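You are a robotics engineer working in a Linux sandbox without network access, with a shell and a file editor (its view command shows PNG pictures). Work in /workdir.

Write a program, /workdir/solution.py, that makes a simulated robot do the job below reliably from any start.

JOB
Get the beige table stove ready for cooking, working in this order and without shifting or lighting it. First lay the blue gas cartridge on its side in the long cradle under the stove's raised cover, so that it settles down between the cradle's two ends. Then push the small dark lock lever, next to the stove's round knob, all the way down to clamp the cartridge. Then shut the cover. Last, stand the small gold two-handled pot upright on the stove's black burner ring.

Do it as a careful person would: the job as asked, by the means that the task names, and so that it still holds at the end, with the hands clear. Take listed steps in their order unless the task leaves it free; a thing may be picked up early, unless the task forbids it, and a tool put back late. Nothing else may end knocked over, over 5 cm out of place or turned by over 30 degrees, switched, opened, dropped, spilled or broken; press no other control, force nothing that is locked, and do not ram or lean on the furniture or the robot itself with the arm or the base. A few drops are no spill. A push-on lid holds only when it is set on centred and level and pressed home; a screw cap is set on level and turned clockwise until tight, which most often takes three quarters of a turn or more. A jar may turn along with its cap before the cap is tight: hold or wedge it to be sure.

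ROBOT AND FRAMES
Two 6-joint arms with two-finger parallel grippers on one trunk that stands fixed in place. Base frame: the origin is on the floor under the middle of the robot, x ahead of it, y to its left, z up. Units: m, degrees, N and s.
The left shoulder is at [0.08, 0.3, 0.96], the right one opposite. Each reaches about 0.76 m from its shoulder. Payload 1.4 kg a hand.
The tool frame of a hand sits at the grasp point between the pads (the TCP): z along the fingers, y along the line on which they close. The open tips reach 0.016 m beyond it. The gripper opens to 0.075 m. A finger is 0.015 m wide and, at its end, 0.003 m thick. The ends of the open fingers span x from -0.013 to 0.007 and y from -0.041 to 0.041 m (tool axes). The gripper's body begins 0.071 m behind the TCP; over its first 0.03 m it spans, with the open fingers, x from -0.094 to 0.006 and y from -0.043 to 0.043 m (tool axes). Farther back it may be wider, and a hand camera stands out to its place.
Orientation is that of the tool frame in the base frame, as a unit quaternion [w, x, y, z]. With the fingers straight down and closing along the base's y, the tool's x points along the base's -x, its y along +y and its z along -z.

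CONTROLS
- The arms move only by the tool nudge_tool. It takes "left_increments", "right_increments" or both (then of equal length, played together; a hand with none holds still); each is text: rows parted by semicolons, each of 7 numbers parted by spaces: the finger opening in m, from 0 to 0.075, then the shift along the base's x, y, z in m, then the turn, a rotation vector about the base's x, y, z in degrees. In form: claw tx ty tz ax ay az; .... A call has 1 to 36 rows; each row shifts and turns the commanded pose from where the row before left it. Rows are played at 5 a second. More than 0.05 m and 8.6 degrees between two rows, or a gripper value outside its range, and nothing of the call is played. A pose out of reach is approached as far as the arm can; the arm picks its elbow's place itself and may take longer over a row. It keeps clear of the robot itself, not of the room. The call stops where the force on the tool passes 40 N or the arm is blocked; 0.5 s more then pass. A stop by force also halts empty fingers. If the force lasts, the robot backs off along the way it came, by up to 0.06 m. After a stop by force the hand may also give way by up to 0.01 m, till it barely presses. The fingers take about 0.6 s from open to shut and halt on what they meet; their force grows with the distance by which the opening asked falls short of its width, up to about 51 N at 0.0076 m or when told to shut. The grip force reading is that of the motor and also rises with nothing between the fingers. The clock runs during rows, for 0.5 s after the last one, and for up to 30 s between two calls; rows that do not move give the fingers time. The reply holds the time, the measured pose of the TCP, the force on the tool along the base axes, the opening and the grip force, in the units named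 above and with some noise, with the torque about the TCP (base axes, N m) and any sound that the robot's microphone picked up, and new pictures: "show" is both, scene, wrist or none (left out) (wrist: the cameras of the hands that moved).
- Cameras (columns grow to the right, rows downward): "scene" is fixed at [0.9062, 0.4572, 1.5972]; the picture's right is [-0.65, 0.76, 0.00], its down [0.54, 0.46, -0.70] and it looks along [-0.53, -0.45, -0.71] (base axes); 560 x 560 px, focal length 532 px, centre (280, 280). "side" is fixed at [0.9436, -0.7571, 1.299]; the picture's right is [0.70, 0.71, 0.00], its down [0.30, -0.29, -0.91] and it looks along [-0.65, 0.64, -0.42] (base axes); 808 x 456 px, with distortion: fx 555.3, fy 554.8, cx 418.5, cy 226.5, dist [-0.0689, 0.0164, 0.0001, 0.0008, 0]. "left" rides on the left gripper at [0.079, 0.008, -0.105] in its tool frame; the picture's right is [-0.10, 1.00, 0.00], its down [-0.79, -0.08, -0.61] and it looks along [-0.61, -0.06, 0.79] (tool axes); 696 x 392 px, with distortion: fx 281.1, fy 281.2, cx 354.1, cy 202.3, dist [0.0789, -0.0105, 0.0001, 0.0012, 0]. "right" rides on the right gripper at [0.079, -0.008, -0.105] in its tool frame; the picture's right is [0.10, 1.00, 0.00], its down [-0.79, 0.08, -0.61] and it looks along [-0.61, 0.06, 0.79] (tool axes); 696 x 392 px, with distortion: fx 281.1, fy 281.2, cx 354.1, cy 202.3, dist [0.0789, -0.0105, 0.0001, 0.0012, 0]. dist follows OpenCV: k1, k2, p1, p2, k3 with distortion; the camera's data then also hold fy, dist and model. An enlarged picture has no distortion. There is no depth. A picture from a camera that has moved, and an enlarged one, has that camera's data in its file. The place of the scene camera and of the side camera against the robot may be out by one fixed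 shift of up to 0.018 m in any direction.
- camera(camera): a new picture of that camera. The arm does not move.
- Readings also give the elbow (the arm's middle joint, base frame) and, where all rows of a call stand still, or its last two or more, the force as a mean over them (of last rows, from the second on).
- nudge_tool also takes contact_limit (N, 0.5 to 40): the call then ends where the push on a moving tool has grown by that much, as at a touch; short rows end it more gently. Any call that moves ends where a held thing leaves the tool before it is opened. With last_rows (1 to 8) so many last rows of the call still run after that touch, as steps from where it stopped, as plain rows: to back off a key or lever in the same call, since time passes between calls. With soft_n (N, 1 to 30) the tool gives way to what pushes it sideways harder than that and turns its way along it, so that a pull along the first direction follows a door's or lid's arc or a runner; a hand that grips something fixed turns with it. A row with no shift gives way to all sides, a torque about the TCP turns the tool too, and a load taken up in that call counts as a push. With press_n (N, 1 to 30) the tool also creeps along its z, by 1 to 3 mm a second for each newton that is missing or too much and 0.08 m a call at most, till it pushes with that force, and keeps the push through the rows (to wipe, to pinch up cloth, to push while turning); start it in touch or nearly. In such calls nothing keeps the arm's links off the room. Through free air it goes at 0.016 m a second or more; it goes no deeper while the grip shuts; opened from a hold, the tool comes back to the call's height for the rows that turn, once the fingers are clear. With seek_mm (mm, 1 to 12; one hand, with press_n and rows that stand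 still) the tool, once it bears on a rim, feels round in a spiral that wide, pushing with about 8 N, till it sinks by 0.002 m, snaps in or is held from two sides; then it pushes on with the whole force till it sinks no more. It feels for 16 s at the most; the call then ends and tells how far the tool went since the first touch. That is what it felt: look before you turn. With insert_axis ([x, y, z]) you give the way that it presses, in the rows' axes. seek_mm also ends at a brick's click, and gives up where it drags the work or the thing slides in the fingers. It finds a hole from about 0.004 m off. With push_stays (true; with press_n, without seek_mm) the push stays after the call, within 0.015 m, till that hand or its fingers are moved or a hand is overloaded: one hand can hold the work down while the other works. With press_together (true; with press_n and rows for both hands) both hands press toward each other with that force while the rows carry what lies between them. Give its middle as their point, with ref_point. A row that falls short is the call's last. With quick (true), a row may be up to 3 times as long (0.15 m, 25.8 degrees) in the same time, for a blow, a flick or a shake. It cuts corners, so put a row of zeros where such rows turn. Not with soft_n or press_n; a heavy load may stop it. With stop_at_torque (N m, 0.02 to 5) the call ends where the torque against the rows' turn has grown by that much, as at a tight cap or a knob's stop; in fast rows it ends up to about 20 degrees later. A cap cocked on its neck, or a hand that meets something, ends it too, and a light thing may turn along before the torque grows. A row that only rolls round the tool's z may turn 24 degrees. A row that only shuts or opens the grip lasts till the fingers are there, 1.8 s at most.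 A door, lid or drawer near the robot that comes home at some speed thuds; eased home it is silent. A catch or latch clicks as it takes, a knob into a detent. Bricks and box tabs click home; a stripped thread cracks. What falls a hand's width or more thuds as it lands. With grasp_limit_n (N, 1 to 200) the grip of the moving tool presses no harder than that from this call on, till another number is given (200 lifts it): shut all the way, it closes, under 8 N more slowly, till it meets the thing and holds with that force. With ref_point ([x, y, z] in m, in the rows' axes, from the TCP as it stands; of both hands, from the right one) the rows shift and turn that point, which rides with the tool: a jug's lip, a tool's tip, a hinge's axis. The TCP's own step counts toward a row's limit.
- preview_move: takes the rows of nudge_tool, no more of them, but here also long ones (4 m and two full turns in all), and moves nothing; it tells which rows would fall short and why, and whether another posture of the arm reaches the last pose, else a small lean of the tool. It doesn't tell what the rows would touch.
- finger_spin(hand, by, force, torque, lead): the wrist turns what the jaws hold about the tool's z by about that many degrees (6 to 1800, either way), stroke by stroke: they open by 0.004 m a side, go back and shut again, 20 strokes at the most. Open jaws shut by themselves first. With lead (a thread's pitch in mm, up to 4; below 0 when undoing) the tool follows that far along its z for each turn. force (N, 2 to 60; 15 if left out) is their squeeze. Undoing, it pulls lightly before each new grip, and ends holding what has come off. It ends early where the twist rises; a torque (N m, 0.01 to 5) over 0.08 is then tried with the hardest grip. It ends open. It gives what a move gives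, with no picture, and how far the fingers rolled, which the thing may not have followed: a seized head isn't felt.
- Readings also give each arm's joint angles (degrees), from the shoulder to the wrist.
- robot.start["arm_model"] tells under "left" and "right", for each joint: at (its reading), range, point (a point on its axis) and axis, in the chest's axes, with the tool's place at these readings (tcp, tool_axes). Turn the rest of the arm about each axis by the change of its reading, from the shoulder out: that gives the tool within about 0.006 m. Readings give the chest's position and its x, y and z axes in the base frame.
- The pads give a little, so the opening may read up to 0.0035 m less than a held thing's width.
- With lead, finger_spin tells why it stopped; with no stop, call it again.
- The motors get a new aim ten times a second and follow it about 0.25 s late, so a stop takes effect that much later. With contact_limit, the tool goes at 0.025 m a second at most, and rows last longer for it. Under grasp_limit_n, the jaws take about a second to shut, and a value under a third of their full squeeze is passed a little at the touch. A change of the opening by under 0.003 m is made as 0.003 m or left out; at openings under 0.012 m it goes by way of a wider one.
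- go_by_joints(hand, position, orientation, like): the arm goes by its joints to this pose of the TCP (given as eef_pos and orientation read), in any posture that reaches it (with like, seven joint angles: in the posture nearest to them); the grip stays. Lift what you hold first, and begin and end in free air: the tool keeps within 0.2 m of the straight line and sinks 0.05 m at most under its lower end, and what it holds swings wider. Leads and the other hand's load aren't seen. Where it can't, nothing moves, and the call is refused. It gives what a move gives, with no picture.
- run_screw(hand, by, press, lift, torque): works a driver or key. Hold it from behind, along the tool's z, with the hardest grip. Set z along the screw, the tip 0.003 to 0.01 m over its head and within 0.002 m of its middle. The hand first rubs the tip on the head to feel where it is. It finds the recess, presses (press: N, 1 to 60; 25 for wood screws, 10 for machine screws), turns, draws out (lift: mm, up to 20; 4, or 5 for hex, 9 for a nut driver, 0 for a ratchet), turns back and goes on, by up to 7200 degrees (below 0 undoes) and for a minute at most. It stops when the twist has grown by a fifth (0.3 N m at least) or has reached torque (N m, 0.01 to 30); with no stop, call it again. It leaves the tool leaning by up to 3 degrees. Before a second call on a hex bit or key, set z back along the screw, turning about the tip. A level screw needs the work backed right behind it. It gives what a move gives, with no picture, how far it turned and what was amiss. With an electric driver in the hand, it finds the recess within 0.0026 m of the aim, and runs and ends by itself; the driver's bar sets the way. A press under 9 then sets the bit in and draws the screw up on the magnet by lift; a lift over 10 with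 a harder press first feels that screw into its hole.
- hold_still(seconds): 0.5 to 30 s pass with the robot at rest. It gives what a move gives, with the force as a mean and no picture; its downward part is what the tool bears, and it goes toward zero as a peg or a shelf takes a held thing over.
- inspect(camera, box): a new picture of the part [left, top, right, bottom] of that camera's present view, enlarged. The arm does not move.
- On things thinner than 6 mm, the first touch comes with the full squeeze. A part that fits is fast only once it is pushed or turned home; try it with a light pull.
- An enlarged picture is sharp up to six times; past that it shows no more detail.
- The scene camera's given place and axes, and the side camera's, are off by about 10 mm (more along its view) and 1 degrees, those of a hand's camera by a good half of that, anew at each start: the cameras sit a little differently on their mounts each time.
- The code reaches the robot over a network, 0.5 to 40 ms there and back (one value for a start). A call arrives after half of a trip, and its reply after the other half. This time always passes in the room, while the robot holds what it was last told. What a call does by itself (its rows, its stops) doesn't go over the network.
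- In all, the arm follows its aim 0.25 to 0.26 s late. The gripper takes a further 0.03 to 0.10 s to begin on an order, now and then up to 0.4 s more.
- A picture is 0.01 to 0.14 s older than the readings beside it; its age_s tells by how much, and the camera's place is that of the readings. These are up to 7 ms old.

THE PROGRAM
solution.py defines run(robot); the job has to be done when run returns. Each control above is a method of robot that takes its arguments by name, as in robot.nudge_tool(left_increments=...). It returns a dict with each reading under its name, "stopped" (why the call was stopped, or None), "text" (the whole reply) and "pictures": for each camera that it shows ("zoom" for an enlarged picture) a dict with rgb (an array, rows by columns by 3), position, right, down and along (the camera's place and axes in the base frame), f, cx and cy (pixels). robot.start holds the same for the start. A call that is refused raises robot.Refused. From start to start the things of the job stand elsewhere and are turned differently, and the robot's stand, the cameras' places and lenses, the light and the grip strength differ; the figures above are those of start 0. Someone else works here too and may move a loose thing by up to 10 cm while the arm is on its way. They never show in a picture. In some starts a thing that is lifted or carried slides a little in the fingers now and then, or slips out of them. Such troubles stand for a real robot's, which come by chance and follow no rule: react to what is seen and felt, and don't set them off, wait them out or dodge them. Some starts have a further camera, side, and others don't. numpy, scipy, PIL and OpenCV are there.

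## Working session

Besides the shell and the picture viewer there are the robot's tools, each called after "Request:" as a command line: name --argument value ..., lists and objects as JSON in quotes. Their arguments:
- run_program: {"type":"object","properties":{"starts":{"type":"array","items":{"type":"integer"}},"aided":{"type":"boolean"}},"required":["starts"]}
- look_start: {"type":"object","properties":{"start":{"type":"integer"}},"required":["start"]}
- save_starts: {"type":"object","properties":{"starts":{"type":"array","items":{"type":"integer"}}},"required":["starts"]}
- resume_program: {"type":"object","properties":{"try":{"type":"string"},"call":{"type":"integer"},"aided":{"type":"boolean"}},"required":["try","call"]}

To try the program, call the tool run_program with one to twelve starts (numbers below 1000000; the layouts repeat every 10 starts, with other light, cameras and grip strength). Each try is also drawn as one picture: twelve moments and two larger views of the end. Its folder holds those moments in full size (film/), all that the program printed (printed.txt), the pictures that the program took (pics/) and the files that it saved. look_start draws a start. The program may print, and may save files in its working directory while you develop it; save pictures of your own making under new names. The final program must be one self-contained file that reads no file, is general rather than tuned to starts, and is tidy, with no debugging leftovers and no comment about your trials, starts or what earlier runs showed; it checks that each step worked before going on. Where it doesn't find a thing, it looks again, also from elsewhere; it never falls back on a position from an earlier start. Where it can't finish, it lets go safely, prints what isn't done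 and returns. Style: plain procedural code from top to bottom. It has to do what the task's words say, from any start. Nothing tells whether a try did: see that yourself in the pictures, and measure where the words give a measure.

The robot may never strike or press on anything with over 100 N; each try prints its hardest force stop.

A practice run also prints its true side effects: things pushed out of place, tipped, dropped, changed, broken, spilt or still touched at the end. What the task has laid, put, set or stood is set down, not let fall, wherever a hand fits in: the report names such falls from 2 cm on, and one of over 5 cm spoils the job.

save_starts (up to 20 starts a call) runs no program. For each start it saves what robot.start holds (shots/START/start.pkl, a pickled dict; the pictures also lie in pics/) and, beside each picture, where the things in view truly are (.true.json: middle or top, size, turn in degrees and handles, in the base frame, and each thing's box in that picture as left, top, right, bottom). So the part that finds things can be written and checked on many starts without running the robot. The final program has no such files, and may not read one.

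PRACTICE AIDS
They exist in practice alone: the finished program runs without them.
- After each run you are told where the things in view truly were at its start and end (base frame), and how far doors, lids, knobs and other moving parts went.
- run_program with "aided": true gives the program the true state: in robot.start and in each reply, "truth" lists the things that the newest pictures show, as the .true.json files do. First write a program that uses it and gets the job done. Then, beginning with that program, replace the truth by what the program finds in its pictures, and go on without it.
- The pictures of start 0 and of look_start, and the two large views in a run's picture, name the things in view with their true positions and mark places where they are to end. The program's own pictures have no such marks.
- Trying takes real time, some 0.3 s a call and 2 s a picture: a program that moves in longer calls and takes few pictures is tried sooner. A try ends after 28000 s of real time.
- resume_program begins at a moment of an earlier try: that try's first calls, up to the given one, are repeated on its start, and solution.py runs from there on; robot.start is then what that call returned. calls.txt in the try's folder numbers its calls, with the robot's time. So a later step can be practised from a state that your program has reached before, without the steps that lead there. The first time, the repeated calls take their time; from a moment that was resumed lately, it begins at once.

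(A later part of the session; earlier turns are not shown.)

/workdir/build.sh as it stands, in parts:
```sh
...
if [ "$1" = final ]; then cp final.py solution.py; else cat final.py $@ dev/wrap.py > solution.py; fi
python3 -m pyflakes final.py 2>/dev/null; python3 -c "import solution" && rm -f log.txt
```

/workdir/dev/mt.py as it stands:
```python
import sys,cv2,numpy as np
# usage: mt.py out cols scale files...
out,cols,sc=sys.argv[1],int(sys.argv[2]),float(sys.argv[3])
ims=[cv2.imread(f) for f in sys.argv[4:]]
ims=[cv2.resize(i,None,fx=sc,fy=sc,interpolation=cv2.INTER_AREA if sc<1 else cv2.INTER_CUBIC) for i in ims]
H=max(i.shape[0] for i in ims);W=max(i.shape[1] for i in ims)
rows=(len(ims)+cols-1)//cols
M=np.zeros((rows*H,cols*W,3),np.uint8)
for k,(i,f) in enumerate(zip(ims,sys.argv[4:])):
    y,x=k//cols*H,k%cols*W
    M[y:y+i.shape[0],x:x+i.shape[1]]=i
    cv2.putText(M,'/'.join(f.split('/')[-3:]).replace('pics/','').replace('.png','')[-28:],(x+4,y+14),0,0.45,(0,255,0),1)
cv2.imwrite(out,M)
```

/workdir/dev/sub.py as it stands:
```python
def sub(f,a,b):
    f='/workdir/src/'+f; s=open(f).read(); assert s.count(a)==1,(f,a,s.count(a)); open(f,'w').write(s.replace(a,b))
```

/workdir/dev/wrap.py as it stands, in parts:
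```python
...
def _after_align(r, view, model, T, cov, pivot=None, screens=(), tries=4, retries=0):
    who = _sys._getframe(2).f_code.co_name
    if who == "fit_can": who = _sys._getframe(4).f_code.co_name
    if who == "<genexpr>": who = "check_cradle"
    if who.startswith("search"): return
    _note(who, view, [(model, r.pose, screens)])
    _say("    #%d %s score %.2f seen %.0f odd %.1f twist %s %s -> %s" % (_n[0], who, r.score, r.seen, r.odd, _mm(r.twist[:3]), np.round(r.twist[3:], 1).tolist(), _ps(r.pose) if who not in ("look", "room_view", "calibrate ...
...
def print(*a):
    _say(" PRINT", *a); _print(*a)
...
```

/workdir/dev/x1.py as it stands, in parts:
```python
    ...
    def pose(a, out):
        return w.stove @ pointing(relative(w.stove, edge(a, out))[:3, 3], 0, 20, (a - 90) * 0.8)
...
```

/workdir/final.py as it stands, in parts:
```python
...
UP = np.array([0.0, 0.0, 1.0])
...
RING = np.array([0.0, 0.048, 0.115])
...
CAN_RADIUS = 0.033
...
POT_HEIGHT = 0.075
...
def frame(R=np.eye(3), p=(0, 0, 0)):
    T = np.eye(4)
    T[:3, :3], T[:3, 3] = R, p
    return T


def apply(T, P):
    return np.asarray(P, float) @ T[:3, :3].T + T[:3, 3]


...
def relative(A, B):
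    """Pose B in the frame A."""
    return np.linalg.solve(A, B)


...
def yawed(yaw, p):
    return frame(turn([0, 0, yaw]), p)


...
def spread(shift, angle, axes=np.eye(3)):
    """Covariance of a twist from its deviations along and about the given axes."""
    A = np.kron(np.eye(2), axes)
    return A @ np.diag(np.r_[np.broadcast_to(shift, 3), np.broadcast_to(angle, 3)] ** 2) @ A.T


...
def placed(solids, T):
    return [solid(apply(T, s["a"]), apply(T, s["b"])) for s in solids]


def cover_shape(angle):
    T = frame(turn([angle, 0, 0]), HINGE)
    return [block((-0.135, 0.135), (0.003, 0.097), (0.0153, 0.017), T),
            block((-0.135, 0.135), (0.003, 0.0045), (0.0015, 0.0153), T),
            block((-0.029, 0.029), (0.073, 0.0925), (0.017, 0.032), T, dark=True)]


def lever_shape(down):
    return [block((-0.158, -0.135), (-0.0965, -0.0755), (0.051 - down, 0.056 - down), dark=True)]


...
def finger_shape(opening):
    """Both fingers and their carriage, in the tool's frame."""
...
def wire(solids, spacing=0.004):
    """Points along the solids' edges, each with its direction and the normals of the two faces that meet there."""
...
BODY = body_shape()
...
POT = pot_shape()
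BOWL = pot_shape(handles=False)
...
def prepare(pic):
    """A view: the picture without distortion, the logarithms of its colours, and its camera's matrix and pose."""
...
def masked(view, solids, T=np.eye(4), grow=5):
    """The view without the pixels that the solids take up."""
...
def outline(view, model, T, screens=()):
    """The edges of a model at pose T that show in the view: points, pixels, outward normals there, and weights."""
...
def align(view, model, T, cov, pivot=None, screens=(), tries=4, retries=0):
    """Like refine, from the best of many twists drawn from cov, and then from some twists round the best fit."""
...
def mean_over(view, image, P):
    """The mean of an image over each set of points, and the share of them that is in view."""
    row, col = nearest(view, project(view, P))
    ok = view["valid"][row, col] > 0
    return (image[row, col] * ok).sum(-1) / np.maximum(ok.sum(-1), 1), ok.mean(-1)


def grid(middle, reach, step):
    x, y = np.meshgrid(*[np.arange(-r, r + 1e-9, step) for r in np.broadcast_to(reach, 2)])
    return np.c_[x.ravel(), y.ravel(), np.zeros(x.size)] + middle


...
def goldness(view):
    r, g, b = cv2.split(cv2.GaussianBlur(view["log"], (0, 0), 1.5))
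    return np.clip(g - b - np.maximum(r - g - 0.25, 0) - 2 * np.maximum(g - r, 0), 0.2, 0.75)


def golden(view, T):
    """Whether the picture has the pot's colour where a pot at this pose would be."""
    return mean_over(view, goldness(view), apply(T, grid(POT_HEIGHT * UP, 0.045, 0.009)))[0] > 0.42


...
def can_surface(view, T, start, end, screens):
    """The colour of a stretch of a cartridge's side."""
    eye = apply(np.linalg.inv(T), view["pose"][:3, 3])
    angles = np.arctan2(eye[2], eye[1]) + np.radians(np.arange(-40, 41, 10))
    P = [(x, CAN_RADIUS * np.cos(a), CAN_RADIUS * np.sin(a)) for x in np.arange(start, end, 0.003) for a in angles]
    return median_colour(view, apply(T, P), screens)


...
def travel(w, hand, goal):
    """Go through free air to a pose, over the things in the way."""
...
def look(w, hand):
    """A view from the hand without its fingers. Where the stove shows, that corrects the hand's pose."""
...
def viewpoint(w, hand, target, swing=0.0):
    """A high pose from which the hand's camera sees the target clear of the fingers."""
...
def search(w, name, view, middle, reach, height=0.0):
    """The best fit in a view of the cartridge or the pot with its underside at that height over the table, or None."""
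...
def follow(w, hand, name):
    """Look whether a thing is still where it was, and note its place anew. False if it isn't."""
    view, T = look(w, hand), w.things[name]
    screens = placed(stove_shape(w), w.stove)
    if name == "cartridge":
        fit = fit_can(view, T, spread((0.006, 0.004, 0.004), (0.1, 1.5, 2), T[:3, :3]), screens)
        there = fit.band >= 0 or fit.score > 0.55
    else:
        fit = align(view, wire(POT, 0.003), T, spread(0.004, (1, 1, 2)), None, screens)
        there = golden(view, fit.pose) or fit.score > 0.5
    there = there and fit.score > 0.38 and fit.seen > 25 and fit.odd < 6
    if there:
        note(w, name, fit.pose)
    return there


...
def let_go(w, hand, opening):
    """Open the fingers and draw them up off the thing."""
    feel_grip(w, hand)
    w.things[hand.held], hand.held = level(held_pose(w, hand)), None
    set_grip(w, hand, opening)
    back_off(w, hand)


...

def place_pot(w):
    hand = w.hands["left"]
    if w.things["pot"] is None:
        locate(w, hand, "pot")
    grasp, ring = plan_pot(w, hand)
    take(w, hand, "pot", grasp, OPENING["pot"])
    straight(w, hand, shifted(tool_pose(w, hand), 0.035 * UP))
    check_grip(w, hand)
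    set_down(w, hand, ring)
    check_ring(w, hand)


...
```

Request:
run_program --starts '[64458,10113]'

```text
start 64458: the program ran to its end; ended at 317 s after 164 calls; force stops 0; side effects: none; picture: runs/036_start64458/film.png
truly, at the start (base frame, m): gas cartridge middle [0.485, -0.345, 0.813], turned -174.0 degrees; cartridge bay top [0.483, -0.115, 0.796], turned -90.0 degrees; cartridge lock lever middle [0.325, -0.084, 0.834], slid to 0.0 (shut 0.0, open 0.028); cartridge cover middle [0.472, -0.203, 0.891], turned to 115.0 degrees (shut 0.0, open 115.0); small pot middle [0.394, 0.486, 0.818], turned -81.0 degrees; table stove ring top [0.472, 0.05, 0.895], turned -90.0 degrees; table stove middle [0.472, 0.002, 0.837], turned -90.0 degrees; steel rice bowl middle [0.645, 0.435, 0.808], turned -90.0 degrees; floor fan vanes middle [0.062, -0.736, 0.99], turned to 0.0 degrees (shut 0.0, open 180.0); rice measure middle [0.64, 0.57, 0.815], turned -90.0 degrees; rice cooker cook key middle [0.747, 0.48, 0.842], slid to -0.0 (shut 0.0, open 0.002); egg middle [0.696, -0.634, 0.803], turned -4.0 degrees; lettuce leaf middle [0.691, -0.485, 0.787], turned -10.0 degrees; table stove gas inlet middle [0.376, -0.115, 0.829], slid to -0.0 (shut 0.0, open 0.009); egg middle [0.696, -0.684, 0.803], turned -4.0 degrees; egg tray middle [0.69, -0.69, 0.791], turned -90.0 degrees
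truly, at the end (base frame, m): gas cartridge middle [0.47, -0.115, 0.829], turned -90.0 degrees; cartridge bay top [0.483, -0.115, 0.796], turned -90.0 degrees; cartridge lock lever middle [0.325, -0.084, 0.806], slid to 0.0277 (shut 0.0, open 0.028); cartridge cover middle [0.472, -0.122, 0.87], turned to -0.0 degrees (shut 0.0, open 115.0); small pot middle [0.481, 0.061, 0.933], turned -145.0 degrees; table stove ring top [0.472, 0.05, 0.895], turned -90.0 degrees; table stove knob middle [0.329, -0.13, 0.822], turned to 0.0 degrees (shut 0.0, open 150.0); table stove gas inlet middle [0.372, -0.115, 0.829], slid to 0.0037 (shut 0.0, open 0.009); table stove middle [0.472, 0.003, 0.837], turned -90.0 degrees; floor fan vanes middle [0.062, -0.736, 0.99], turned to 0.0 degrees (shut 0.0, open 180.0)
truly, parts that move: cartridge lock lever slides from 0 (shut) to 28 (open) mm: 0 at the start, 0 to 28 on the way, 27.7 at the end; cartridge cover turns from 0 (shut) to 115 (open) degrees: 115 at the start, -0 to 115 on the way, -0 at the end; floor fan vanes turns from 0 (shut) to 180 (open) degrees: 0 at the start, 0 to 0 on the way, 0 at the end; rice cooker cook key slides from 0 (shut) to 2 (open) mm: -0 at the start, -0 to -0 on the way, -0 at the end; table stove gas inlet slides from 0 (shut) to 9 (open) mm: -0 at the start, -0 to 3.9 on the way, 3.7 at the end; table stove knob turns from 0 (shut) to 150 (open) degrees: 0 at the start, 0 to 0 on the way, 0 at the end; cartridge clamp plate slides from 0 (shut) to 28 (open) mm: 0 at the start, 0 to 28 on the way, 27.7 at the end
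Trouble: the pot has moved.
The stove is ready for cooking.

start 10113: the program ran to its end; ended at 374 s after 202 calls; force stops 0; side effects: none; picture: runs/036_start10113/film.png
truly, at the start (base frame, m): gas cartridge middle [0.525, -0.275, 0.813], turned -48.0 degrees; cartridge bay top [0.533, -0.115, 0.796], turned -90.0 degrees; cartridge lock lever middle [0.375, -0.084, 0.834], slid to 0.0 (shut 0.0, open 0.028); cartridge cover middle [0.522, -0.203, 0.891], turned to 115.0 degrees (shut 0.0, open 115.0); small pot middle [0.489, 0.442, 0.818], turned 159.0 degrees; table stove ring top [0.522, 0.05, 0.895], turned -90.0 degrees; table stove knob middle [0.378, -0.13, 0.822], turned to 0.0 degrees (shut 0.0, open 150.0); table stove gas inlet middle [0.426, -0.115, 0.829], slid to -0.0 (shut 0.0, open 0.009); table stove middle [0.522, 0.002, 0.837], turned -90.0 degrees; cartridge clamp plate middle [0.644, -0.115, 0.825], slid to 0.0 (shut 0.0, open 0.028); steel rice bowl middle [0.695, 0.435, 0.808], turned -90.0 degrees; lettuce leaf middle [0.74, -0.38, 0.79], turned -10.0 degrees; chilli pouch middle [0.73, -0.19, 0.79], turned 0.0 degrees; kelp pouch middle [0.73, -0.19, 0.783], turned 0.0 degrees; basket middle [0.74, -0.435, 0.8], turned -90.0 degrees; lettuce leaf middle [0.741, -0.485, 0.787], turned -10.0 degrees
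truly, at the end (base frame, m): gas cartridge middle [0.52, -0.114, 0.829], turned -90.0 degrees; cartridge bay top [0.533, -0.115, 0.796], turned -90.0 degrees; cartridge lock lever middle [0.375, -0.084, 0.806], slid to 0.0277 (shut 0.0, open 0.028); cartridge cover middle [0.522, -0.122, 0.87], turned to -0.0 degrees (shut 0.0, open 115.0); small pot middle [0.523, 0.045, 0.933], turned -166.0 degrees; table stove ring top [0.522, 0.05, 0.895], turned -90.0 degrees; table stove knob middle [0.379, -0.13, 0.822], turned to 0.0 degrees (shut 0.0, open 150.0); table stove gas inlet middle [0.422, -0.115, 0.829], slid to 0.0037 (shut 0.0, open 0.009); floor fan vanes middle [0.112, -0.736, 0.99], turned to 0.0 degrees (shut 0.0, open 180.0)
truly, parts that move: cartridge lock lever slides from 0 (shut) to 28 (open) mm: 0 at the start, 0 to 28 on the way, 27.7 at the end; cartridge cover turns from 0 (shut) to 115 (open) degrees: 115 at the start, -0 to 115 on the way, -0 at the end; table stove knob turns from 0 (shut) to 150 (open) degrees: 0 at the start, 0 to 0 on the way, 0 at the end; table stove gas inlet slides from 0 (shut) to 9 (open) mm: -0 at the start, -0 to 3.9 on the way, 3.7 at the end; cartridge clamp plate slides from 0 (shut) to 28 (open) mm: 0 at the start, 0 to 28 on the way, 27.7 at the end; floor fan vanes turns from 0 (shut) to 180 (open) degrees: 0 at the start, 0 to 0 on the way, 0 at the end; rice cooker cook key slides from 0 (shut) to 2 (open) mm: -0 at the start, -0 to -0 on the way, -0 at the end; rice cooker lid turns from 0 (shut) to 100 (open) degrees: -0 at the start, -0 to -0 on the way, -0 at the end
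Trouble: the cartridge has moved.
Trouble: the pot has moved.
The stove is ready for cooking.
```

```bash
cd /workdir && d=$(ls -d runs/036_start64458); grep -E "#|PRINT| = " $d/log.txt | sed -n '/cover_angle 0\|cover_angle -/,$p' | sed -e 's/twist //; s/score /s/; s/seen /n/; s/\.0\b//g; s/, /,/g; s/  */ /g' | cut -c1-120 | tail -60
```

```text
 = cover_angle 0
 #55 room_view s0.57 n730 odd 0.7 [1.4,-8.2,3.6] [0.2,0.2,0.1] -> 
 #56 fit_tipped s0.43 n371 odd 0.5 [0.8,1.2,-1.5] [2.1,0.3,1.3] -> [-66.1,437.2,35.2] h-164.4 p-32.3
 #57 fit_tipped s0.44 n350 odd 0.5 [0.6,2.2,0.9] [-0.6,1.2,0] -> [-57,444.3,53.1] h-149.4 p-48.7
 #58 fit_tipped s0.44 n324 odd 2.9 [-2.8,4.9,0.4] [-10,-5.9,-12] -> [-63.5,449.5,51.5] h-120.5 p-44.3
 #59 fit_tipped s0.42 n358 odd 0.6 [0.3,2,-1.5] [-2.2,-1.2,-1.6] -> [-67.4,439.4,35.1] h-149.4 p-31.9
 #60 fit_tipped s0.42 n396 odd 2.2 [9.1,-4.1,-2.7] [-3.8,-4.8,-5.9] -> [-34.4,419.1,52.3] h-164 p-53.6
 #61 fit_tipped s0.42 n396 odd 0.9 [1.1,1.4,0.3] [1.8,-4.2,2.1] -> [-34.2,415.5,55.4] h-179.5 p-54.2
 #62 search s0.54 merit 0.70 sure 1 n402 [-82.7,484.4,1.2] h99.3 p-1.1
 #63 look s0.54 n180 odd 1.6 [-3.6,-7,22.5] [0,-0.4,0.8] -> 
 #64 search s0.59 merit 0.80 sure 1 n511 [-92.5,498.3,10.3] h99.8 p1.9
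 = plan_pot 
 #65 look s0.00 n0 odd 0 [0,0,0] [0,0,0] -> 
 #66 follow s0.31 n265 odd 4 [-14.1,-0.6,7.1] [0.1,0.1,1.2] -> [-98.3,502.7,7.1] h101 p0.1
 = follow False
 PRINT Trouble: the pot has moved.
 #67 look s0.55 n157 odd 0.4 [-3.1,0.7,2.4] [0.3,0.1,0] -> 
 #68 search s0.60 merit 0.80 sure 1 n527 [-88.6,497.2,6.6] h99.9 p1.7
 = plan_pot 
 #69 look s0.00 n0 odd 0 [0,0,0] [0,0,0] -> 
 #70 follow s0.46 n233 odd 5.7 [-15.5,-11.1,11.3] [1,-0.9,-0.2] -> [-99,489,11.3] h99.7 p0.8
 = follow True
 #71 look s0.00 n0 odd 0 [0,0,0] [0,0,0] -> 
 #72 follow s0.57 n257 odd 1.5 [-4.6,-0.6,2.7] [0.7,0.2,-0.3] -> [-103.6,488.3,14] h99.4 p0.7
 = follow True
 #73 look s0.00 n0 odd 0 [0,0,0] [0,0,0] -> 
 #74 follow s0.54 n222 odd 1.5 [-0.5,-1.3,0.9] [1.4,0.1,0.2] -> [-104,487,14.9] h99.7 p1.4
 = follow True
 = take True
 #75 look s0.00 n0 odd 0 [0,0,0] [0,0,0] -> 
 #76 check_grip s0.51 n240 odd 3 [-1.2,10.2,0.2] [4.2,-0.8,0.5] -> [-119.2,493.2,33.3] h100.2 p2.8
 #77 look s0.00 n1 odd 0 [0,0,0] [0,0,0] -> 
 #78 check_grip s0.49 n250 odd 1.4 [2.1,2.1,0.7] [-0.9,0.4,-1] -> [-1.5,289.7,34.8] h25.1 p-2
 #79 look s0.47 n93 odd 1.2 [-2.8,-2.2,7.1] [-1.8,-0.5,1] -> 
 #80 check_grip s0.44 n245 odd 1.4 [-2,-0.3,2.3] [0.5,1.4,1.5] -> [3.6,53.7,135.8] h23.8 p-0.2
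 #81 look s0.49 n92 odd 0.6 [0.8,-0.5,-0.3] [-0.2,-0.1,-0] -> 
 #82 check_grip s0.42 n243 odd 0.8 [-1.1,-0.4,0] [-0,-0.2,1.2] -> [2.8,49,128.3] h26.5 p0.7
 #83 look s0.52 n500 odd 4.4 [-16.4,-5.3,8.6] [0.3,-1.3,-1.1] -> 
 #84 check_ring s0.54 n318 odd 1.8 [11.6,7.3,0.5] [-0.3,1.6,0] -> [11.5,55.4,115.5] h0.6 p-1.6
 PRINT The stove is ready for cooking.
```

```bash
cd /workdir && for d in runs/036_* runs/032_* runs/027_*; do echo $(basename $d) $(grep "calibrate score" $d/log.txt | sed -E 's/.*score ([0-9.]*) seen.*twist (\[[^]]*\]).*/\1 \2/; s/, /,/g'); done; rm -f v.png; d=runs/036_start64458; python3 dev/mt.py v.png 2 1.0 $d/d001_calibrate.jpg $d/d002_calibrate.jpg $d/d080_check_grip.jpg $d/d083_look.jpg
```

```text
036_start10113 0.72 [-5.3,-1.5,-8.3] 0.73 [-4.9,-1.4,-9.5] 0.72 [8.9,-7.1,1.1] 0.69 [9.3,-7.1,0.3]
036_start64458 0.67 [-4.6,5.8,10.2] 0.69 [-4.6,5.9,9.7] 0.75 [7.2,-0.4,-4.3] 0.67 [7.3,-0.5,-5.0]
032_start63 0.74 [0.8,-0.1,-1.9] 0.74 [0.7,-0.2,-2.0] 0.72 [3.9,0.7,1.0] 0.71 [3.7,0.7,1.0]
032_start69 0.69 [-5.3,-2.0,3.3] 0.71 [-5.1,-2.0,3.4] 0.75 [2.2,2.6,5.1] 0.74 [2.7,2.7,4.3]
032_start70 0.64 [1.9,-1.3,-1.2] 0.69 [1.5,-1.3,-1.1] 0.74 [-1.1,-1.0,1.1] 0.70 [-1.1,-0.9,0.7]
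032_start71 0.61 [1.3,6.8,-0.5] 0.71 [1.4,6.8,-0.9] 0.76 [-9.3,1.7,9.4] 0.67 [-9.4,1.8,9.4]
032_start72 0.68 [-5.8,-0.9,4.6] 0.70 [-5.7,-0.5,4.3] 0.71 [-11.6,4.5,13.0] 0.69 [-11.5,4.7,12.7]
032_start73 0.72 [6.5,-4.1,-5.7] 0.71 [6.8,-4.0,-6.5] 0.75 [3.9,-5.3,7.0] 0.72 [4.0,-5.1,7.0]
032_start74 0.69 [-4.1,-4.9,0.1] 0.72 [-4.0,-4.8,-0.3] 0.74 [6.7,-1.4,6.1] 0.67 [6.9,-1.3,5.5]
032_start75 0.68 [7.3,-1.0,-3.0] 0.71 [7.4,-0.9,-3.4] 0.66 [1.8,-4.9,-11.2] 0.65 [2.2,-4.8,-12.3]
027_start60 0.67 [-1.1,-2.9,-1.4] 0.71 [-1.3,-3.0,-1.1] 0.75 [-2.8,6.3,9.2] 0.69 [-2.7,6.4,8.7]
027_start61 0.60 [4.5,2.7,-1.9] 0.71 [4.7,2.5,-1.7] 0.74 [11.6,0.8,-4.3] 0.68 [12.0,0.9,-5.4]
027_start62 0.66 [-3.0,0.9,5.7] 0.69 [-3.3,1.0,5.9] 0.69 [4.3,0.3,-3.3] 0.65 [4.6,0.3,-4.5]
027_start63 0.72 [0.8,0.1,-1.9] 0.74 [0.8,-0.0,-1.9] 0.73 [3.9,0.7,1.4] 0.71 [3.8,0.7,1.3]
027_start64 0.69 [-6.3,-3.3,1.5] 0.72 [-6.4,-3.1,1.4] 0.79 [3.2,1.3,-4.5] 0.73 [3.8,1.5,-5.6]
027_start65 0.69 [-6.8,-0.7,6.3] 0.67 [-7.3,-0.8,6.8] 0.75 [-2.7,-2.0,-3.6] 0.75 [-2.7,-1.9,-4.0]
027_start66 0.70 [3.8,-5.1,-14.2] 0.72 [4.3,-5.3,-16.2] 0.75 [-3.0,-3.0,-2.5] 0.64 [-3.1,-3.1,-3.0]
027_start67 0.68 [-10.5,5.3,-2.5] 0.76 [-10.5,5.4,-2.7] 0.77 [-8.3,0.9,7.7] 0.68 [-8.2,0.9,7.5]
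027_start68 0.74 [5.5,0.4,0.6] 0.74 [5.5,0.4,0.3] 0.72 [1.2,0.1,-6.6] 0.66 [1.6,0.0,-7.7]
027_start69 0.69 [-5.3,-1.9,3.7] 0.71 [-5.0,-2.0,3.4] 0.75 [1.9,2.7,4.7] 0.73 [2.7,2.7,3.9]
```

View /workdir/v.png

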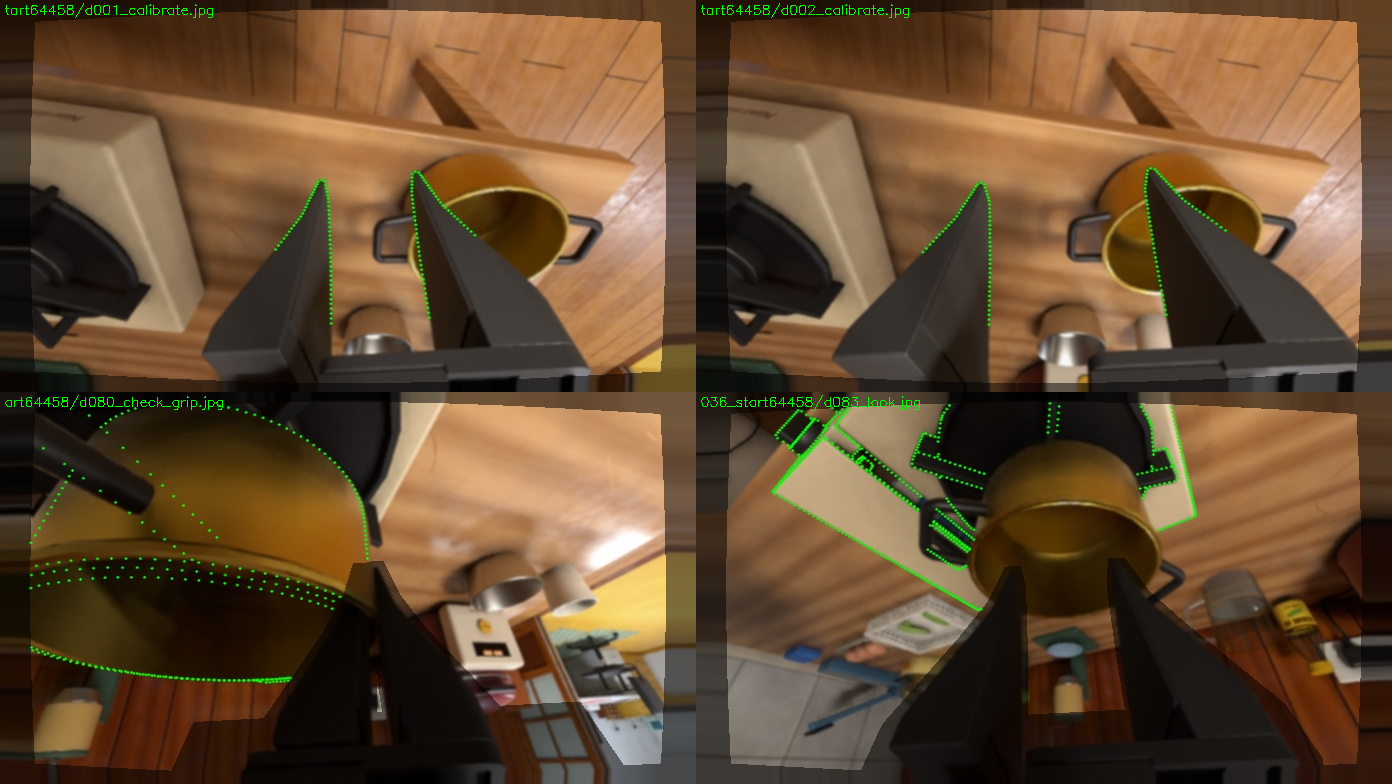

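```bash
cd /workdir && rm -f v.png; d=runs/036_start64458; python3 dev/mt.py v.png 3 0.68 $d/d063_look.jpg $d/d066_follow.jpg $d/d070_follow.jpg $d/d072_follow.jpg $d/d074_follow.jpg $d/d076_check_grip.jpg $d/d078_check_grip.jpg $d/d079_look.jpg $d/d082_check_grip.jpg; sed -n '/#69 look/,/#79 look/p' $d/log.txt | grep "^  t" | sed -e 's/\.0\b//g; s/, /,/g; s/  */ /g' | cut -c1-130
```

```text
 t270.3 l settle(straight) n2 d[-11.9,-10.6,3.6] -> [-162.2,479.1,137.4] h-80.2 p-28.1 F[6.1,2.4,0.8] w0.0451 g0
 t271.1 l settle(straight) n1 d[-4.8,-1.7,1.9] -> [-165.7,477.6,139.6] h-80.1 p-28.1 F[2.8,2.2,0.2] w0.0451 g0
 t272 l settle(straight) n2 d[-1.2,-0.1,-25.4] -> [-166.2,476.9,120.9] h-80 p-28.2 F[-0.7,0.5,2.8] w0.0451 g0
 t272.8 l settle(straight) n1 d[-0.8,0.5,-6.7] -> [-169,476.2,110.6] h-80.4 p-27.9 F[-4,-1.8,0.1] w0.0451 g0
 t273.5 l settle(straight) n1 d[2,1.1,3.7] -> [-169,476.7,111] h-80.4 p-27.9 F[-2.4,-0.7,-1.3] w0.0451 g0
 t275.9 l settle(straight) n1 d[-2.6,0.3,-14.1] -> [-167.3,478.7,101.9] h-80.3 p-28.5 F[2.9,0,1.6] w0.0451 g0
 t276.7 l settle(straight) n1 d[-4.3,-1.7,-4.9] -> [-172.1,477.8,97.1] h-80.6 p-28.1 F[-0.9,-1.7,1.7] w0.0451 g0
 t277.6 l settle(straight) n2 d[0.6,-0.8,-20.1] -> [-173.2,476.6,77.2] h-80.9 p-27.9 F[-0.1,-0.2,1.6] w0.0451 g0
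 t280.1 l settle(straight) n1 d[1.6,-0.9,1.3] -> [-172.7,475.7,76.8] h-80.4 p-27.9 F[-0.7,0.5,1] w0.0451 g0
 t281.4 l take(set_grip) n3 d[0,0,0] -> [-169.5,476.9,76.9] h-80 p-28 F[0.3,0,1.6] w0.0037 g60
 t282.6 l place_pot(straight) n3 d[-0.2,-0.1,35.1] -> [-183.7,469.1,97.9] h-82.1 p-26.7 F[0.3,0.8,-5.5] w0.0037 g60
 t287.1 l carry_over(travel) n11 d[144,-131.6,-5.3] -> [-40.5,349.9,94.8] h-154.7 p-22.6 F[-4.3,0.5,-2.4] w0.0037 g61
 t295.3 l carry_over(travel) n19 d[-3.1,-244.4,111.7] -> [-34.3,107.8,205.9] h-157.2 p-25.3 F[-2.7,2.2,-4.1] w0.0037 g60
```

View /workdir/v.png

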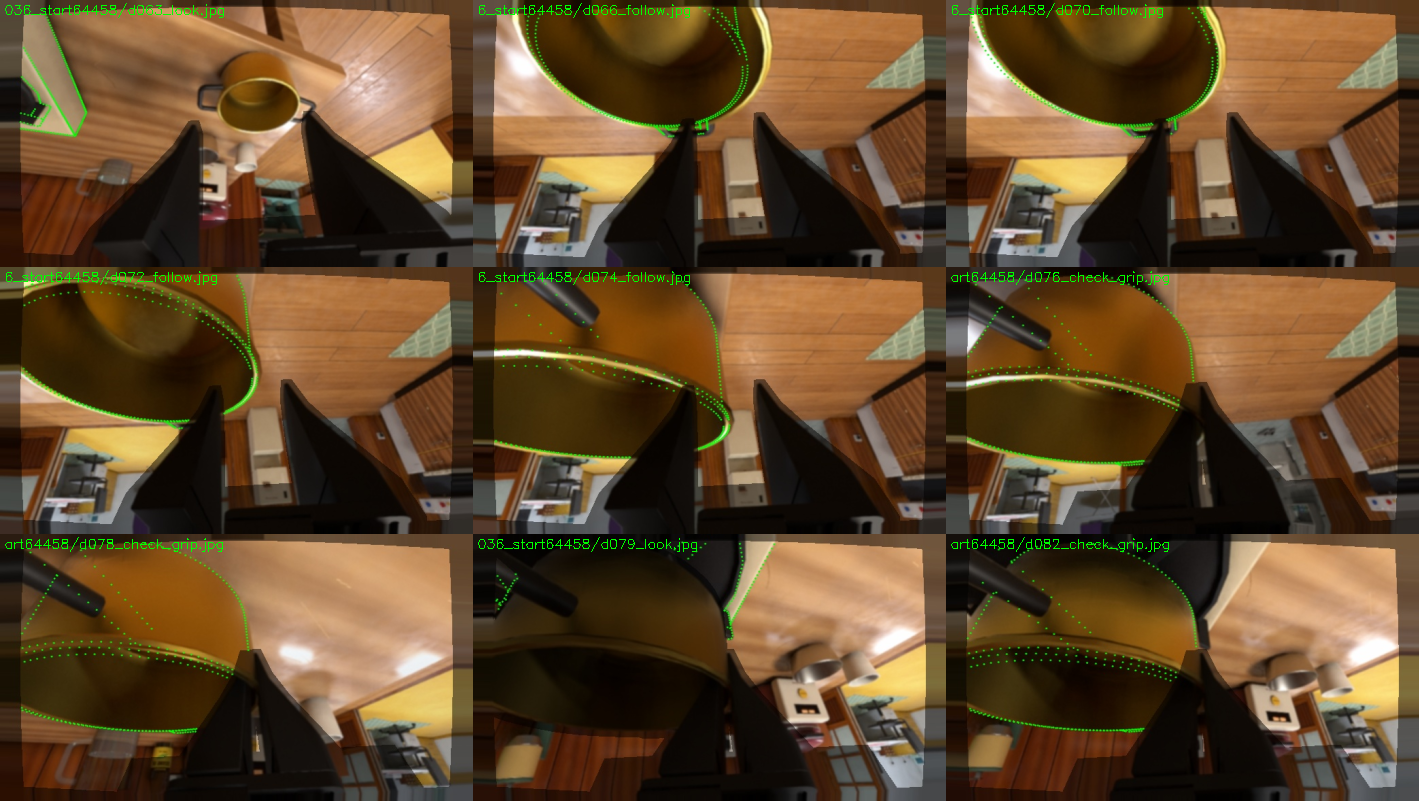

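```bash
cd /workdir && python3 - <<'EOF'
import glob,re,numpy as np
P=re.compile(r'\[([-\d.]+), ([-\d.]+), ([-\d.]+)\] h([-\d.]+) p')
first=[]
for d in sorted(glob.glob('runs/02[27]_*')+glob.glob('runs/03[26]_*')):
    L=open(d+'/log.txt').read().split('\n')
    last=None; out=[]; fresh=False
    for i,l in enumerate(L):
        if ' search score' in l: last=np.array(P.search(l).groups(),float); fresh=True
        if ' follow score' in l and fresh:
            fresh=False
            first.append((d[5:],float(re.search(r'score ([\d.]+)',l).group(1)),float(re.search(r'odd ([\d.]+)',l).group(1)),'band' in L[i+1]))
        if 'has moved' in l:
            nxt=next(np.array(P.search(m).groups(),float) for m in L[i:] if ' search score' in m and 'sure 1' in m)
            fl=[m for m in L[:i] if ' follow score' in m][-1]
            out.append("%s %.0fmm (s%s odd%s)"%(l.split()[3],np.linalg.norm((nxt-last)[:2]),re.search(r'score ([\d.]+)',fl).group(1),re.search(r'odd ([\d.]+)',fl).group(1)))
    if out: print(d[5:],out)
for can in (True,False):
    a=np.array([(s,o) for _,s,o,c in first if c==can]); print('can' if can else 'pot',len(a),'odd',np.sort(a[:,1]).round(1)[::-1][:14],'score',np.sort(a[:,0])[:14])
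EOF
```

```text
022_start50 ['pot 85mm (s0.20 odd4.1)']
022_start51 ['cartridge 88mm (s0.28 odd1.5)']
022_start53 ['cartridge 91mm (s0.41 odd3.0)']
022_start55 ['cartridge 71mm (s0.48 odd4.0)']
022_start56 ['cartridge 92mm (s0.28 odd2.2)']
027_start66 ['pot 89mm (s0.22 odd1.9)']
032_start69 ['cartridge 73mm (s0.28 odd2.7)']
032_start74 ['pot 65mm (s0.19 odd2.0)']
036_start10113 ['cartridge 0mm (s0.50 odd0.9)', 'pot 100mm (s0.21 odd3.2)']
036_start64458 ['pot 4mm (s0.31 odd4.0)']
can 39 odd [4.  3.  2.7 2.2 1.5 1.5 1.3 1.2 1.2 1.2 1.2 1.2 1.1 1.1] score [0.28 0.28 0.28 0.41 0.48 0.66 0.66 0.67 0.68 0.68 0.69 0.69 0.69 0.7 ]
pot 37 odd [5.7 4.1 4.  2.3 2.2 2.1 2.  2.  2.  1.9 1.9 1.9 1.7 1.7] score [0.19 0.2  0.22 0.31 0.46 0.53 0.53 0.54 0.56 0.56 0.57 0.57 0.58 0.58]
```

```bash
cd /workdir && d=runs/036_start10113; grep -B14 -A4 "cartridge has moved" $d/log.txt | sed -e 's/twist //; s/score /s/; s/seen /n/; s/\.0\b//g; s/, /,/g; s/  */ /g' | cut -c1-130; n=$(grep -B4 "cartridge has moved" $d/log.txt | grep -o "#[0-9]* follow" | tr -dc 0-9); rm -f v.png; python3 dev/mt.py v.png 2 0.8 $d/d$(printf %03d $((n-2)))_*.jpg $d/d$(printf %03d $n)_*.jpg
```

```text
 t56.3 r settle(straight) n1 d[1.9,-0.5,6.7] -> [-12.8,-323,100.1] h-152.4 p-35.7 F[5.9,-2.4,0.2] w0.0751 g0
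 t57.2 r settle(straight) n2 d[-5.9,6.3,-25.8] -> [-17.3,-319.3,79.1] h-152.6 p-36.1 F[2.7,-1.9,0.8] w0.0751 g0
 t58 r settle(straight) n1 d[-1.7,2.5,-4.8] -> [-20.3,-317,74.7] h-153.1 p-35.6 F[-2.8,0.9,0.4] w0.0751 g0
 #11 look s0.53 n231 odd 1.2 [-2.1,1.7,0.5] [-0.2,0,-0.2] -> 
 #12 follow s0.60 n237 odd 0.4 [1.5,0.8,-0.1] [-0.3,0.3,0.3] -> [2.5,-278.5,34.9] h-137.6 p0.4
 band -1
 = follow True
 t61.7 r settle(straight) n2 d[-3.6,7.7,-18.7] -> [-19.6,-311.7,62.4] h-152.3 p-36.2 F[-1.3,-0.1,1.8] w0.0751 g0
 t62.5 r settle(straight) n1 d[-2.3,0.6,-6.9] -> [-21.1,-309.9,55.9] h-152.2 p-35.5 F[-0.2,-0.5,1.2] w0.0751 g0
 t63.4 r settle(straight) n2 d[-5.3,4,-19.2] -> [-27.2,-305.6,36] h-152.8 p-35.3 F[-0.3,-0.7,2] w0.0751 g0
 #13 look s0.52 n153 odd 0.5 [-1,-0.1,-0.1] [-0,0.1,-0] -> 
 #14 follow s0.50 n95 odd 0.9 [0.2,1.4,-2.1] [-0.5,0.6,0.8] -> [2.7,-277.1,32.8] h-136.7 p0.7
 band -1
 = follow False
 PRINT Trouble: the cartridge has moved.
 t67 l park(travel) n1 d[-0,3.7,2] -> [-255.4,348.3,258.3] h-169.1 p-19.8 F[-0.5,-1.2,-1.8] w0.0751 g0
 t68.5 r back_off(straight) n5 d[9,-10.4,37.5] -> [-21.7,-311.2,62.7] h-153.5 p-33.9 F[-4.2,1.2,-1.7] w0.0751 g0
 t69.9 r back_off(straight) n4 d[12.3,-13.6,43.7] -> [-9.8,-325.7,101.9] h-152.6 p-35 F[-2.3,0.9,-2] w0.0751 g0
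 t72.8 r park(travel) n10 d[-236.9,3.6,160.8] -> [-243.3,-327.5,269.8] h171.5 p-21 F[2.4,-0.1,3.7] w0.0751 g0
```

View /workdir/v.png

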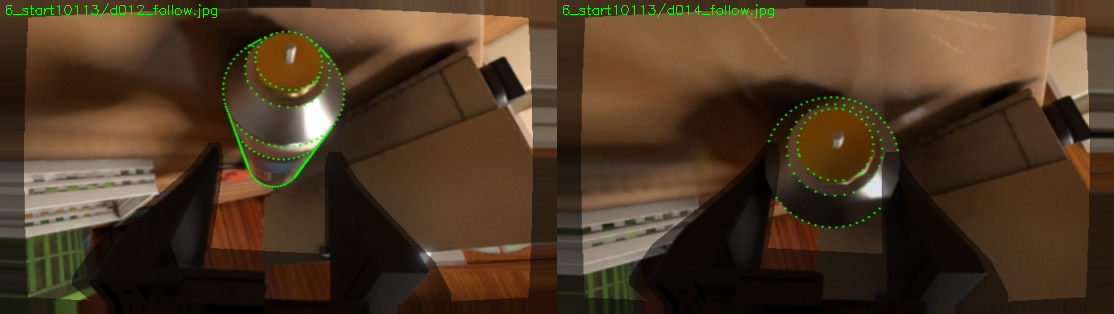

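```bash
cd /workdir && cat > dev/ring64.py <<'EOF'
import sys,json,glob; sys.path.insert(0,'/workdir')
from final import *
d='runs/035_start64458/pics/'
def load(n):
    j=json.load(open(d+n+'_left.json')); j['rgb']=cv2.imread(d+n+'_left.png')[...,::-1]; return prepare(j)
u,_,vt=np.linalg.svd(np.c_[[-0.10,1,0],[-0.79,-0.08,-0.61],[-0.61,-0.06,0.79]]); M=frame(u@vt,(0.079,0.008,-0.105))
stove=yawed(0,(0.472,0.002,0.78)); shape=BODY+cover_shape(0)+lever_shape(0.028); ring=apply(stove,RING); ims=[]
for n,op in (('194',.075),('196',.075),('258',.075),('203',.045),('208',.045),('217',.045),('222',.045),('231',.045),('237',.045)):
    v=load(n); T=v['pose']@np.linalg.inv(M)
    f=align(v,wire(finger_shape(op),0.002),T,spread((0.005,0.005,0.008),0.3,v['pose'][:3,:3]),v['pose'][:3,3],tries=8)
    v=masked(v,finger_shape(op),f.pose)
    if op>0.05:
        s=align(v,wire(shape),stove,spread(0.02,3),v['pose'][:3,3],placed(POT,frame(p=ring)),tries=12,retries=12)
        v['pose']=stove@relative(s.pose,v['pose'])
        p=align(v,wire(BOWL,0.003),frame(p=ring),spread((0.008,0.008,0.004),(3,3,0.1)))
        print(n,'stove %.2f'%s.score,'pot %.2f'%p.score,(1000*(p.pose[:3,3]-ring)).round(1),'tilt %.1f'%np.degrees(np.arccos(p.pose[2,2])),end=' ')
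    else:
        p=align(v,wire(POT,0.003),yawed(25,ring),spread(0.02,(3,3,6)),tries=20,retries=20)
        print(n,'pot %.2f seen %d'%(p.score,p.seen),end=' ')
    print('gold %.2f'%mean_over(v,goldness(v),apply(p.pose,grid(POT_HEIGHT*UP,0.045,0.009)))[0])
    im=np.clip(np.exp(v['log'])-25,0,255).astype(np.uint8)[...,::-1].copy()
    for q in outline(v,wire(POT if op<0.05 else BOWL,0.003),p.pose)['uv']: cv2.circle(im,tuple(np.rint(q).astype(int).tolist()),1,(0,255,0),-1)
    ims.append(cv2.resize(im,None,fx=.62,fy=.62,interpolation=cv2.INTER_AREA))
cv2.imwrite('v.png',np.vstack([np.hstack(ims[i:i+3]) for i in (0,3,6)]))
EOF
rm -f v.png; python3 dev/ring64.py; grep -h "check_ring score" runs/02[27]_*/log.txt runs/03[26]_*/log.txt | awk '{print $4}' | sort | tr '\n' ' '
```

```text
194 stove 0.53 pot 0.50 [19.8  5.9  0.2] tilt 2.5 gold 0.59
196 stove 0.54 pot 0.49 [15.3  7.8  0.6] tilt 1.5 gold 0.72
258 stove 0.51 pot 0.52 [-0.8 -4.1 -1. ] tilt 1.9 gold 0.63
203 pot 0.50 seen 269 gold 0.51
208 pot 0.48 seen 228 gold 0.38
217 pot 0.45 seen 283 gold 0.53
222 pot 0.48 seen 232 gold 0.38
231 pot 0.46 seen 273 gold 0.54
237 pot 0.48 seen 232 gold 0.44
0.53 0.54 0.55 0.55 0.55 0.55 0.55 0.56 0.56 0.56 0.56 0.56 0.56 0.57 0.57 0.57 0.57 0.57 0.58 0.58 0.58 0.58 0.58 0.58 0.58 0.58 0.58 0.59 0.59 0.59 
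```

View /workdir/v.png

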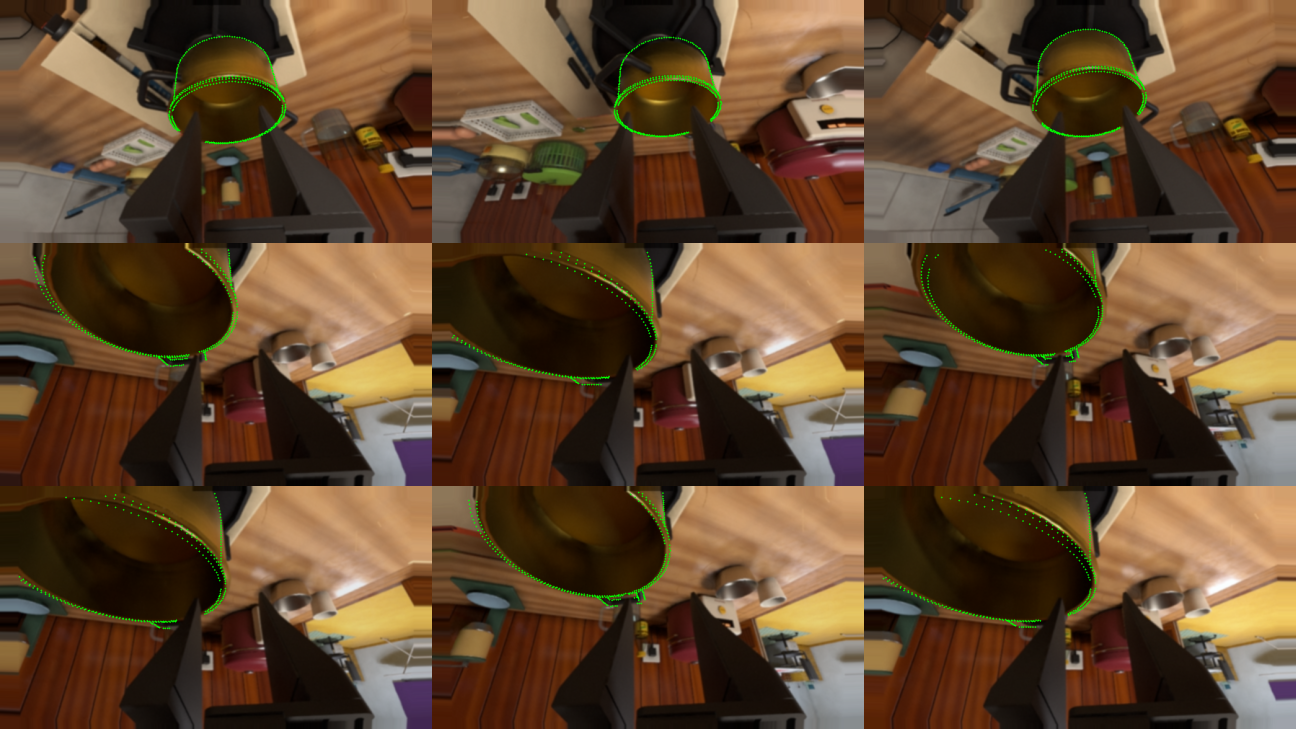

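```bash
cd /workdir && cat > dev/gripstat.py <<'EOF'
import glob,re,sys,numpy as np
P=re.compile(r'-> \[([-\d.]+), ([-\d.]+), ([-\d.]+)\] h([-\d.]+) p([-\d.]+)')
g=lambda l:np.array(P.search(l).groups(),float)
rows=[]
for d in sorted(sum((glob.glob('runs/%s_*'%p) for p in sys.argv[1:]),[])):
    L=open(d+'/log.txt').read().split('\n')
    k=[i for i,l in enumerate(L) if 'check_ring score' in l][0]
    j=[i for i in range(k) if 'let_go(set_grip)' in L[i]][-1]
    c=[i for i in range(j) if 'check_grip score' in L[i]][-1]
    tl=g([l for l in L[:c] if l.startswith('  t')][-1]); pot=g(L[c]); end=g(L[k]); rel=g(L[j-1])
    t=np.array([np.cos(np.radians(tl[3])),np.sin(np.radians(tl[3]))]); n=np.array([-t[1],t[0]])
    tk=[i for i in range(j) if '= take True' in L[i]][-1]; f=g([l for l in L[:tk] if 'follow score' in l][-1]); t0=g([l for l in L[:tk-1] if l.startswith('  t')][-1])
    u=np.array([np.cos(np.radians(t0[3])),np.sin(np.radians(t0[3]))])
    rows.append([(f-t0)[:2]@u,(pot-tl)[:2]@t,(end-rel)[:2]@t,(pot-tl)[:2]@n,(end-rel)[:2]@n,(end[:2]-[0,48])@t,(end[:2]-[0,48])@n,tl[4],t0[4]])
    print(d[5:].replace('start',''),np.round(rows[-1]).astype(int))
r=np.array(rows); print('cols: before,est,end tang | est,end normal | err t,n | tilt,tilt0'); print(r.mean(0).round(1),r.std(0).round(1)); print(np.corrcoef(r[:,1],r[:,5])[0,1])
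EOF
python3 dev/gripstat.py 027 032 036
```

```text
027_60 [ -1  -4  -5  67  72  -1   5 -26 -28]
027_61 [ -1  -9 -10  69  68  -2   1 -18 -20]
027_62 [  1 -10  -8  69  71   1   2 -25 -28]
027_63 [ -2  -6  -8  70  72  -3   4 -28 -28]
027_64 [  0  -1  -3  71  70  -1   1 -29 -28]
027_65 [  0  -8  -7  69  72   1   4 -28 -28]
027_66 [  1  -5  -6 -68 -68   0   1 -28 -28]
027_67 [  1  -4  -5 -67 -69  -1  -2 -27 -28]
027_68 [ -2  -5  -4 -68 -67   1   2 -28 -28]
027_69 [  1  -6  -6  69  73   0   5 -29 -28]
032_63 [ -1  -6  -5  69  72   2   2 -27 -28]
032_69 [ -3  -7  -8  70  71  -2   3 -27 -27]
032_70 [  0  -7  -6  71  71   2   2 -27 -28]
032_71 [ -2 -13 -11  70  68  -1   0 -21 -20]
032_72 [  0  -7  -9  70  72   1   4 -24 -28]
032_73 [ -1  -6  -8 -69 -68  -3   0 -27 -28]
032_74 [  0  -6  -6  71  71   2   1 -26 -28]
032_75 [  0  -7  -7  69  72   0   2 -27 -28]
036_10113 [  0  -7 -10  69  76  -5  11 -28 -28]
036_64458 [  0 -12 -27  68  71 -14  -2 -26 -28]
cols: before,est,end tang | est,end normal | err t,n | tilt,tilt0
[ -0.4  -6.8  -7.9  41.9  43.5  -1.3   2.3 -26.3 -27.1] [ 1.1  2.7  4.8 55.1 55.8  3.3  2.9  2.5  2.4]
0.4057149175140423
```

```bash
cd /workdir && python3 - <<'EOF'
exec(open("dev/sub.py").read())
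sub("c_vision.py", '''    """The colour of a stretch of a cartridge's side."""
    eye = apply(np.linalg.inv(T), view["pose"][:3, 3])
''', '''    """The colour of a stretch of a cartridge's side; not numbers if that is seen nearly end on."""
    eye = apply(np.linalg.inv(T), view["pose"][:3, 3])
    if np.hypot(eye[1], eye[2]) - CAN_RADIUS < 0.2 * abs(eye[0] - start):
        return np.full(2, np.nan)
''')
sub("e_looks.py", '''        fit = align(view, wire(POT, 0.003), T, spread(0.004, (1, 1, 2)), None, screens)
        there = golden(view, fit.pose) or fit.score > 0.5
    there = there and fit.score > 0.38 and fit.seen > 25 and fit.odd < 6
''', '''        near, wide = (align(view, wire(POT, 0.003), T, spread(s, (1, 1, 2)), None, screens) for s in (0.004, 0.009))
        fit = wide if wide.score > near.score + 0.05 else near
        there = golden(view, fit.pose) or fit.score > 0.43
    there = there and fit.score > 0.38 and fit.seen > 25 and fit.odd < 6 and np.linalg.norm(fit.twist[:3]) < 0.03
''')
sub("i_pot.py", '''def place_pot(w):
    hand = w.hands["left"]
''', '''def place_pot(w):
    """Let the hand take its bearings on the whole stove, which the held pot will hide; then fetch the pot."""
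    hand = w.hands["left"]
    travel(w, hand, viewpoint(w, hand, apply(w.stove, RING)))
    look(w, hand)
''')
EOF
sed -i 's/^python3 -m pyflakes final.py 2>\/dev\/null; //' build.sh; sed -i 's/if who == "<genexpr>": who = "check_cradle"/if who == "<genexpr>": who = "follow"/' dev/wrap.py; ./build.sh; awk 'length>120' final.py; cat build.sh
```

```text
#!/bin/bash
cd /workdir; cat src/[a-z]_*.py > final.py
if [ "$1" = final ]; then cp final.py solution.py; else cat final.py $@ dev/wrap.py > solution.py; fi
python3 -c "import solution" && rm -f log.txt
```

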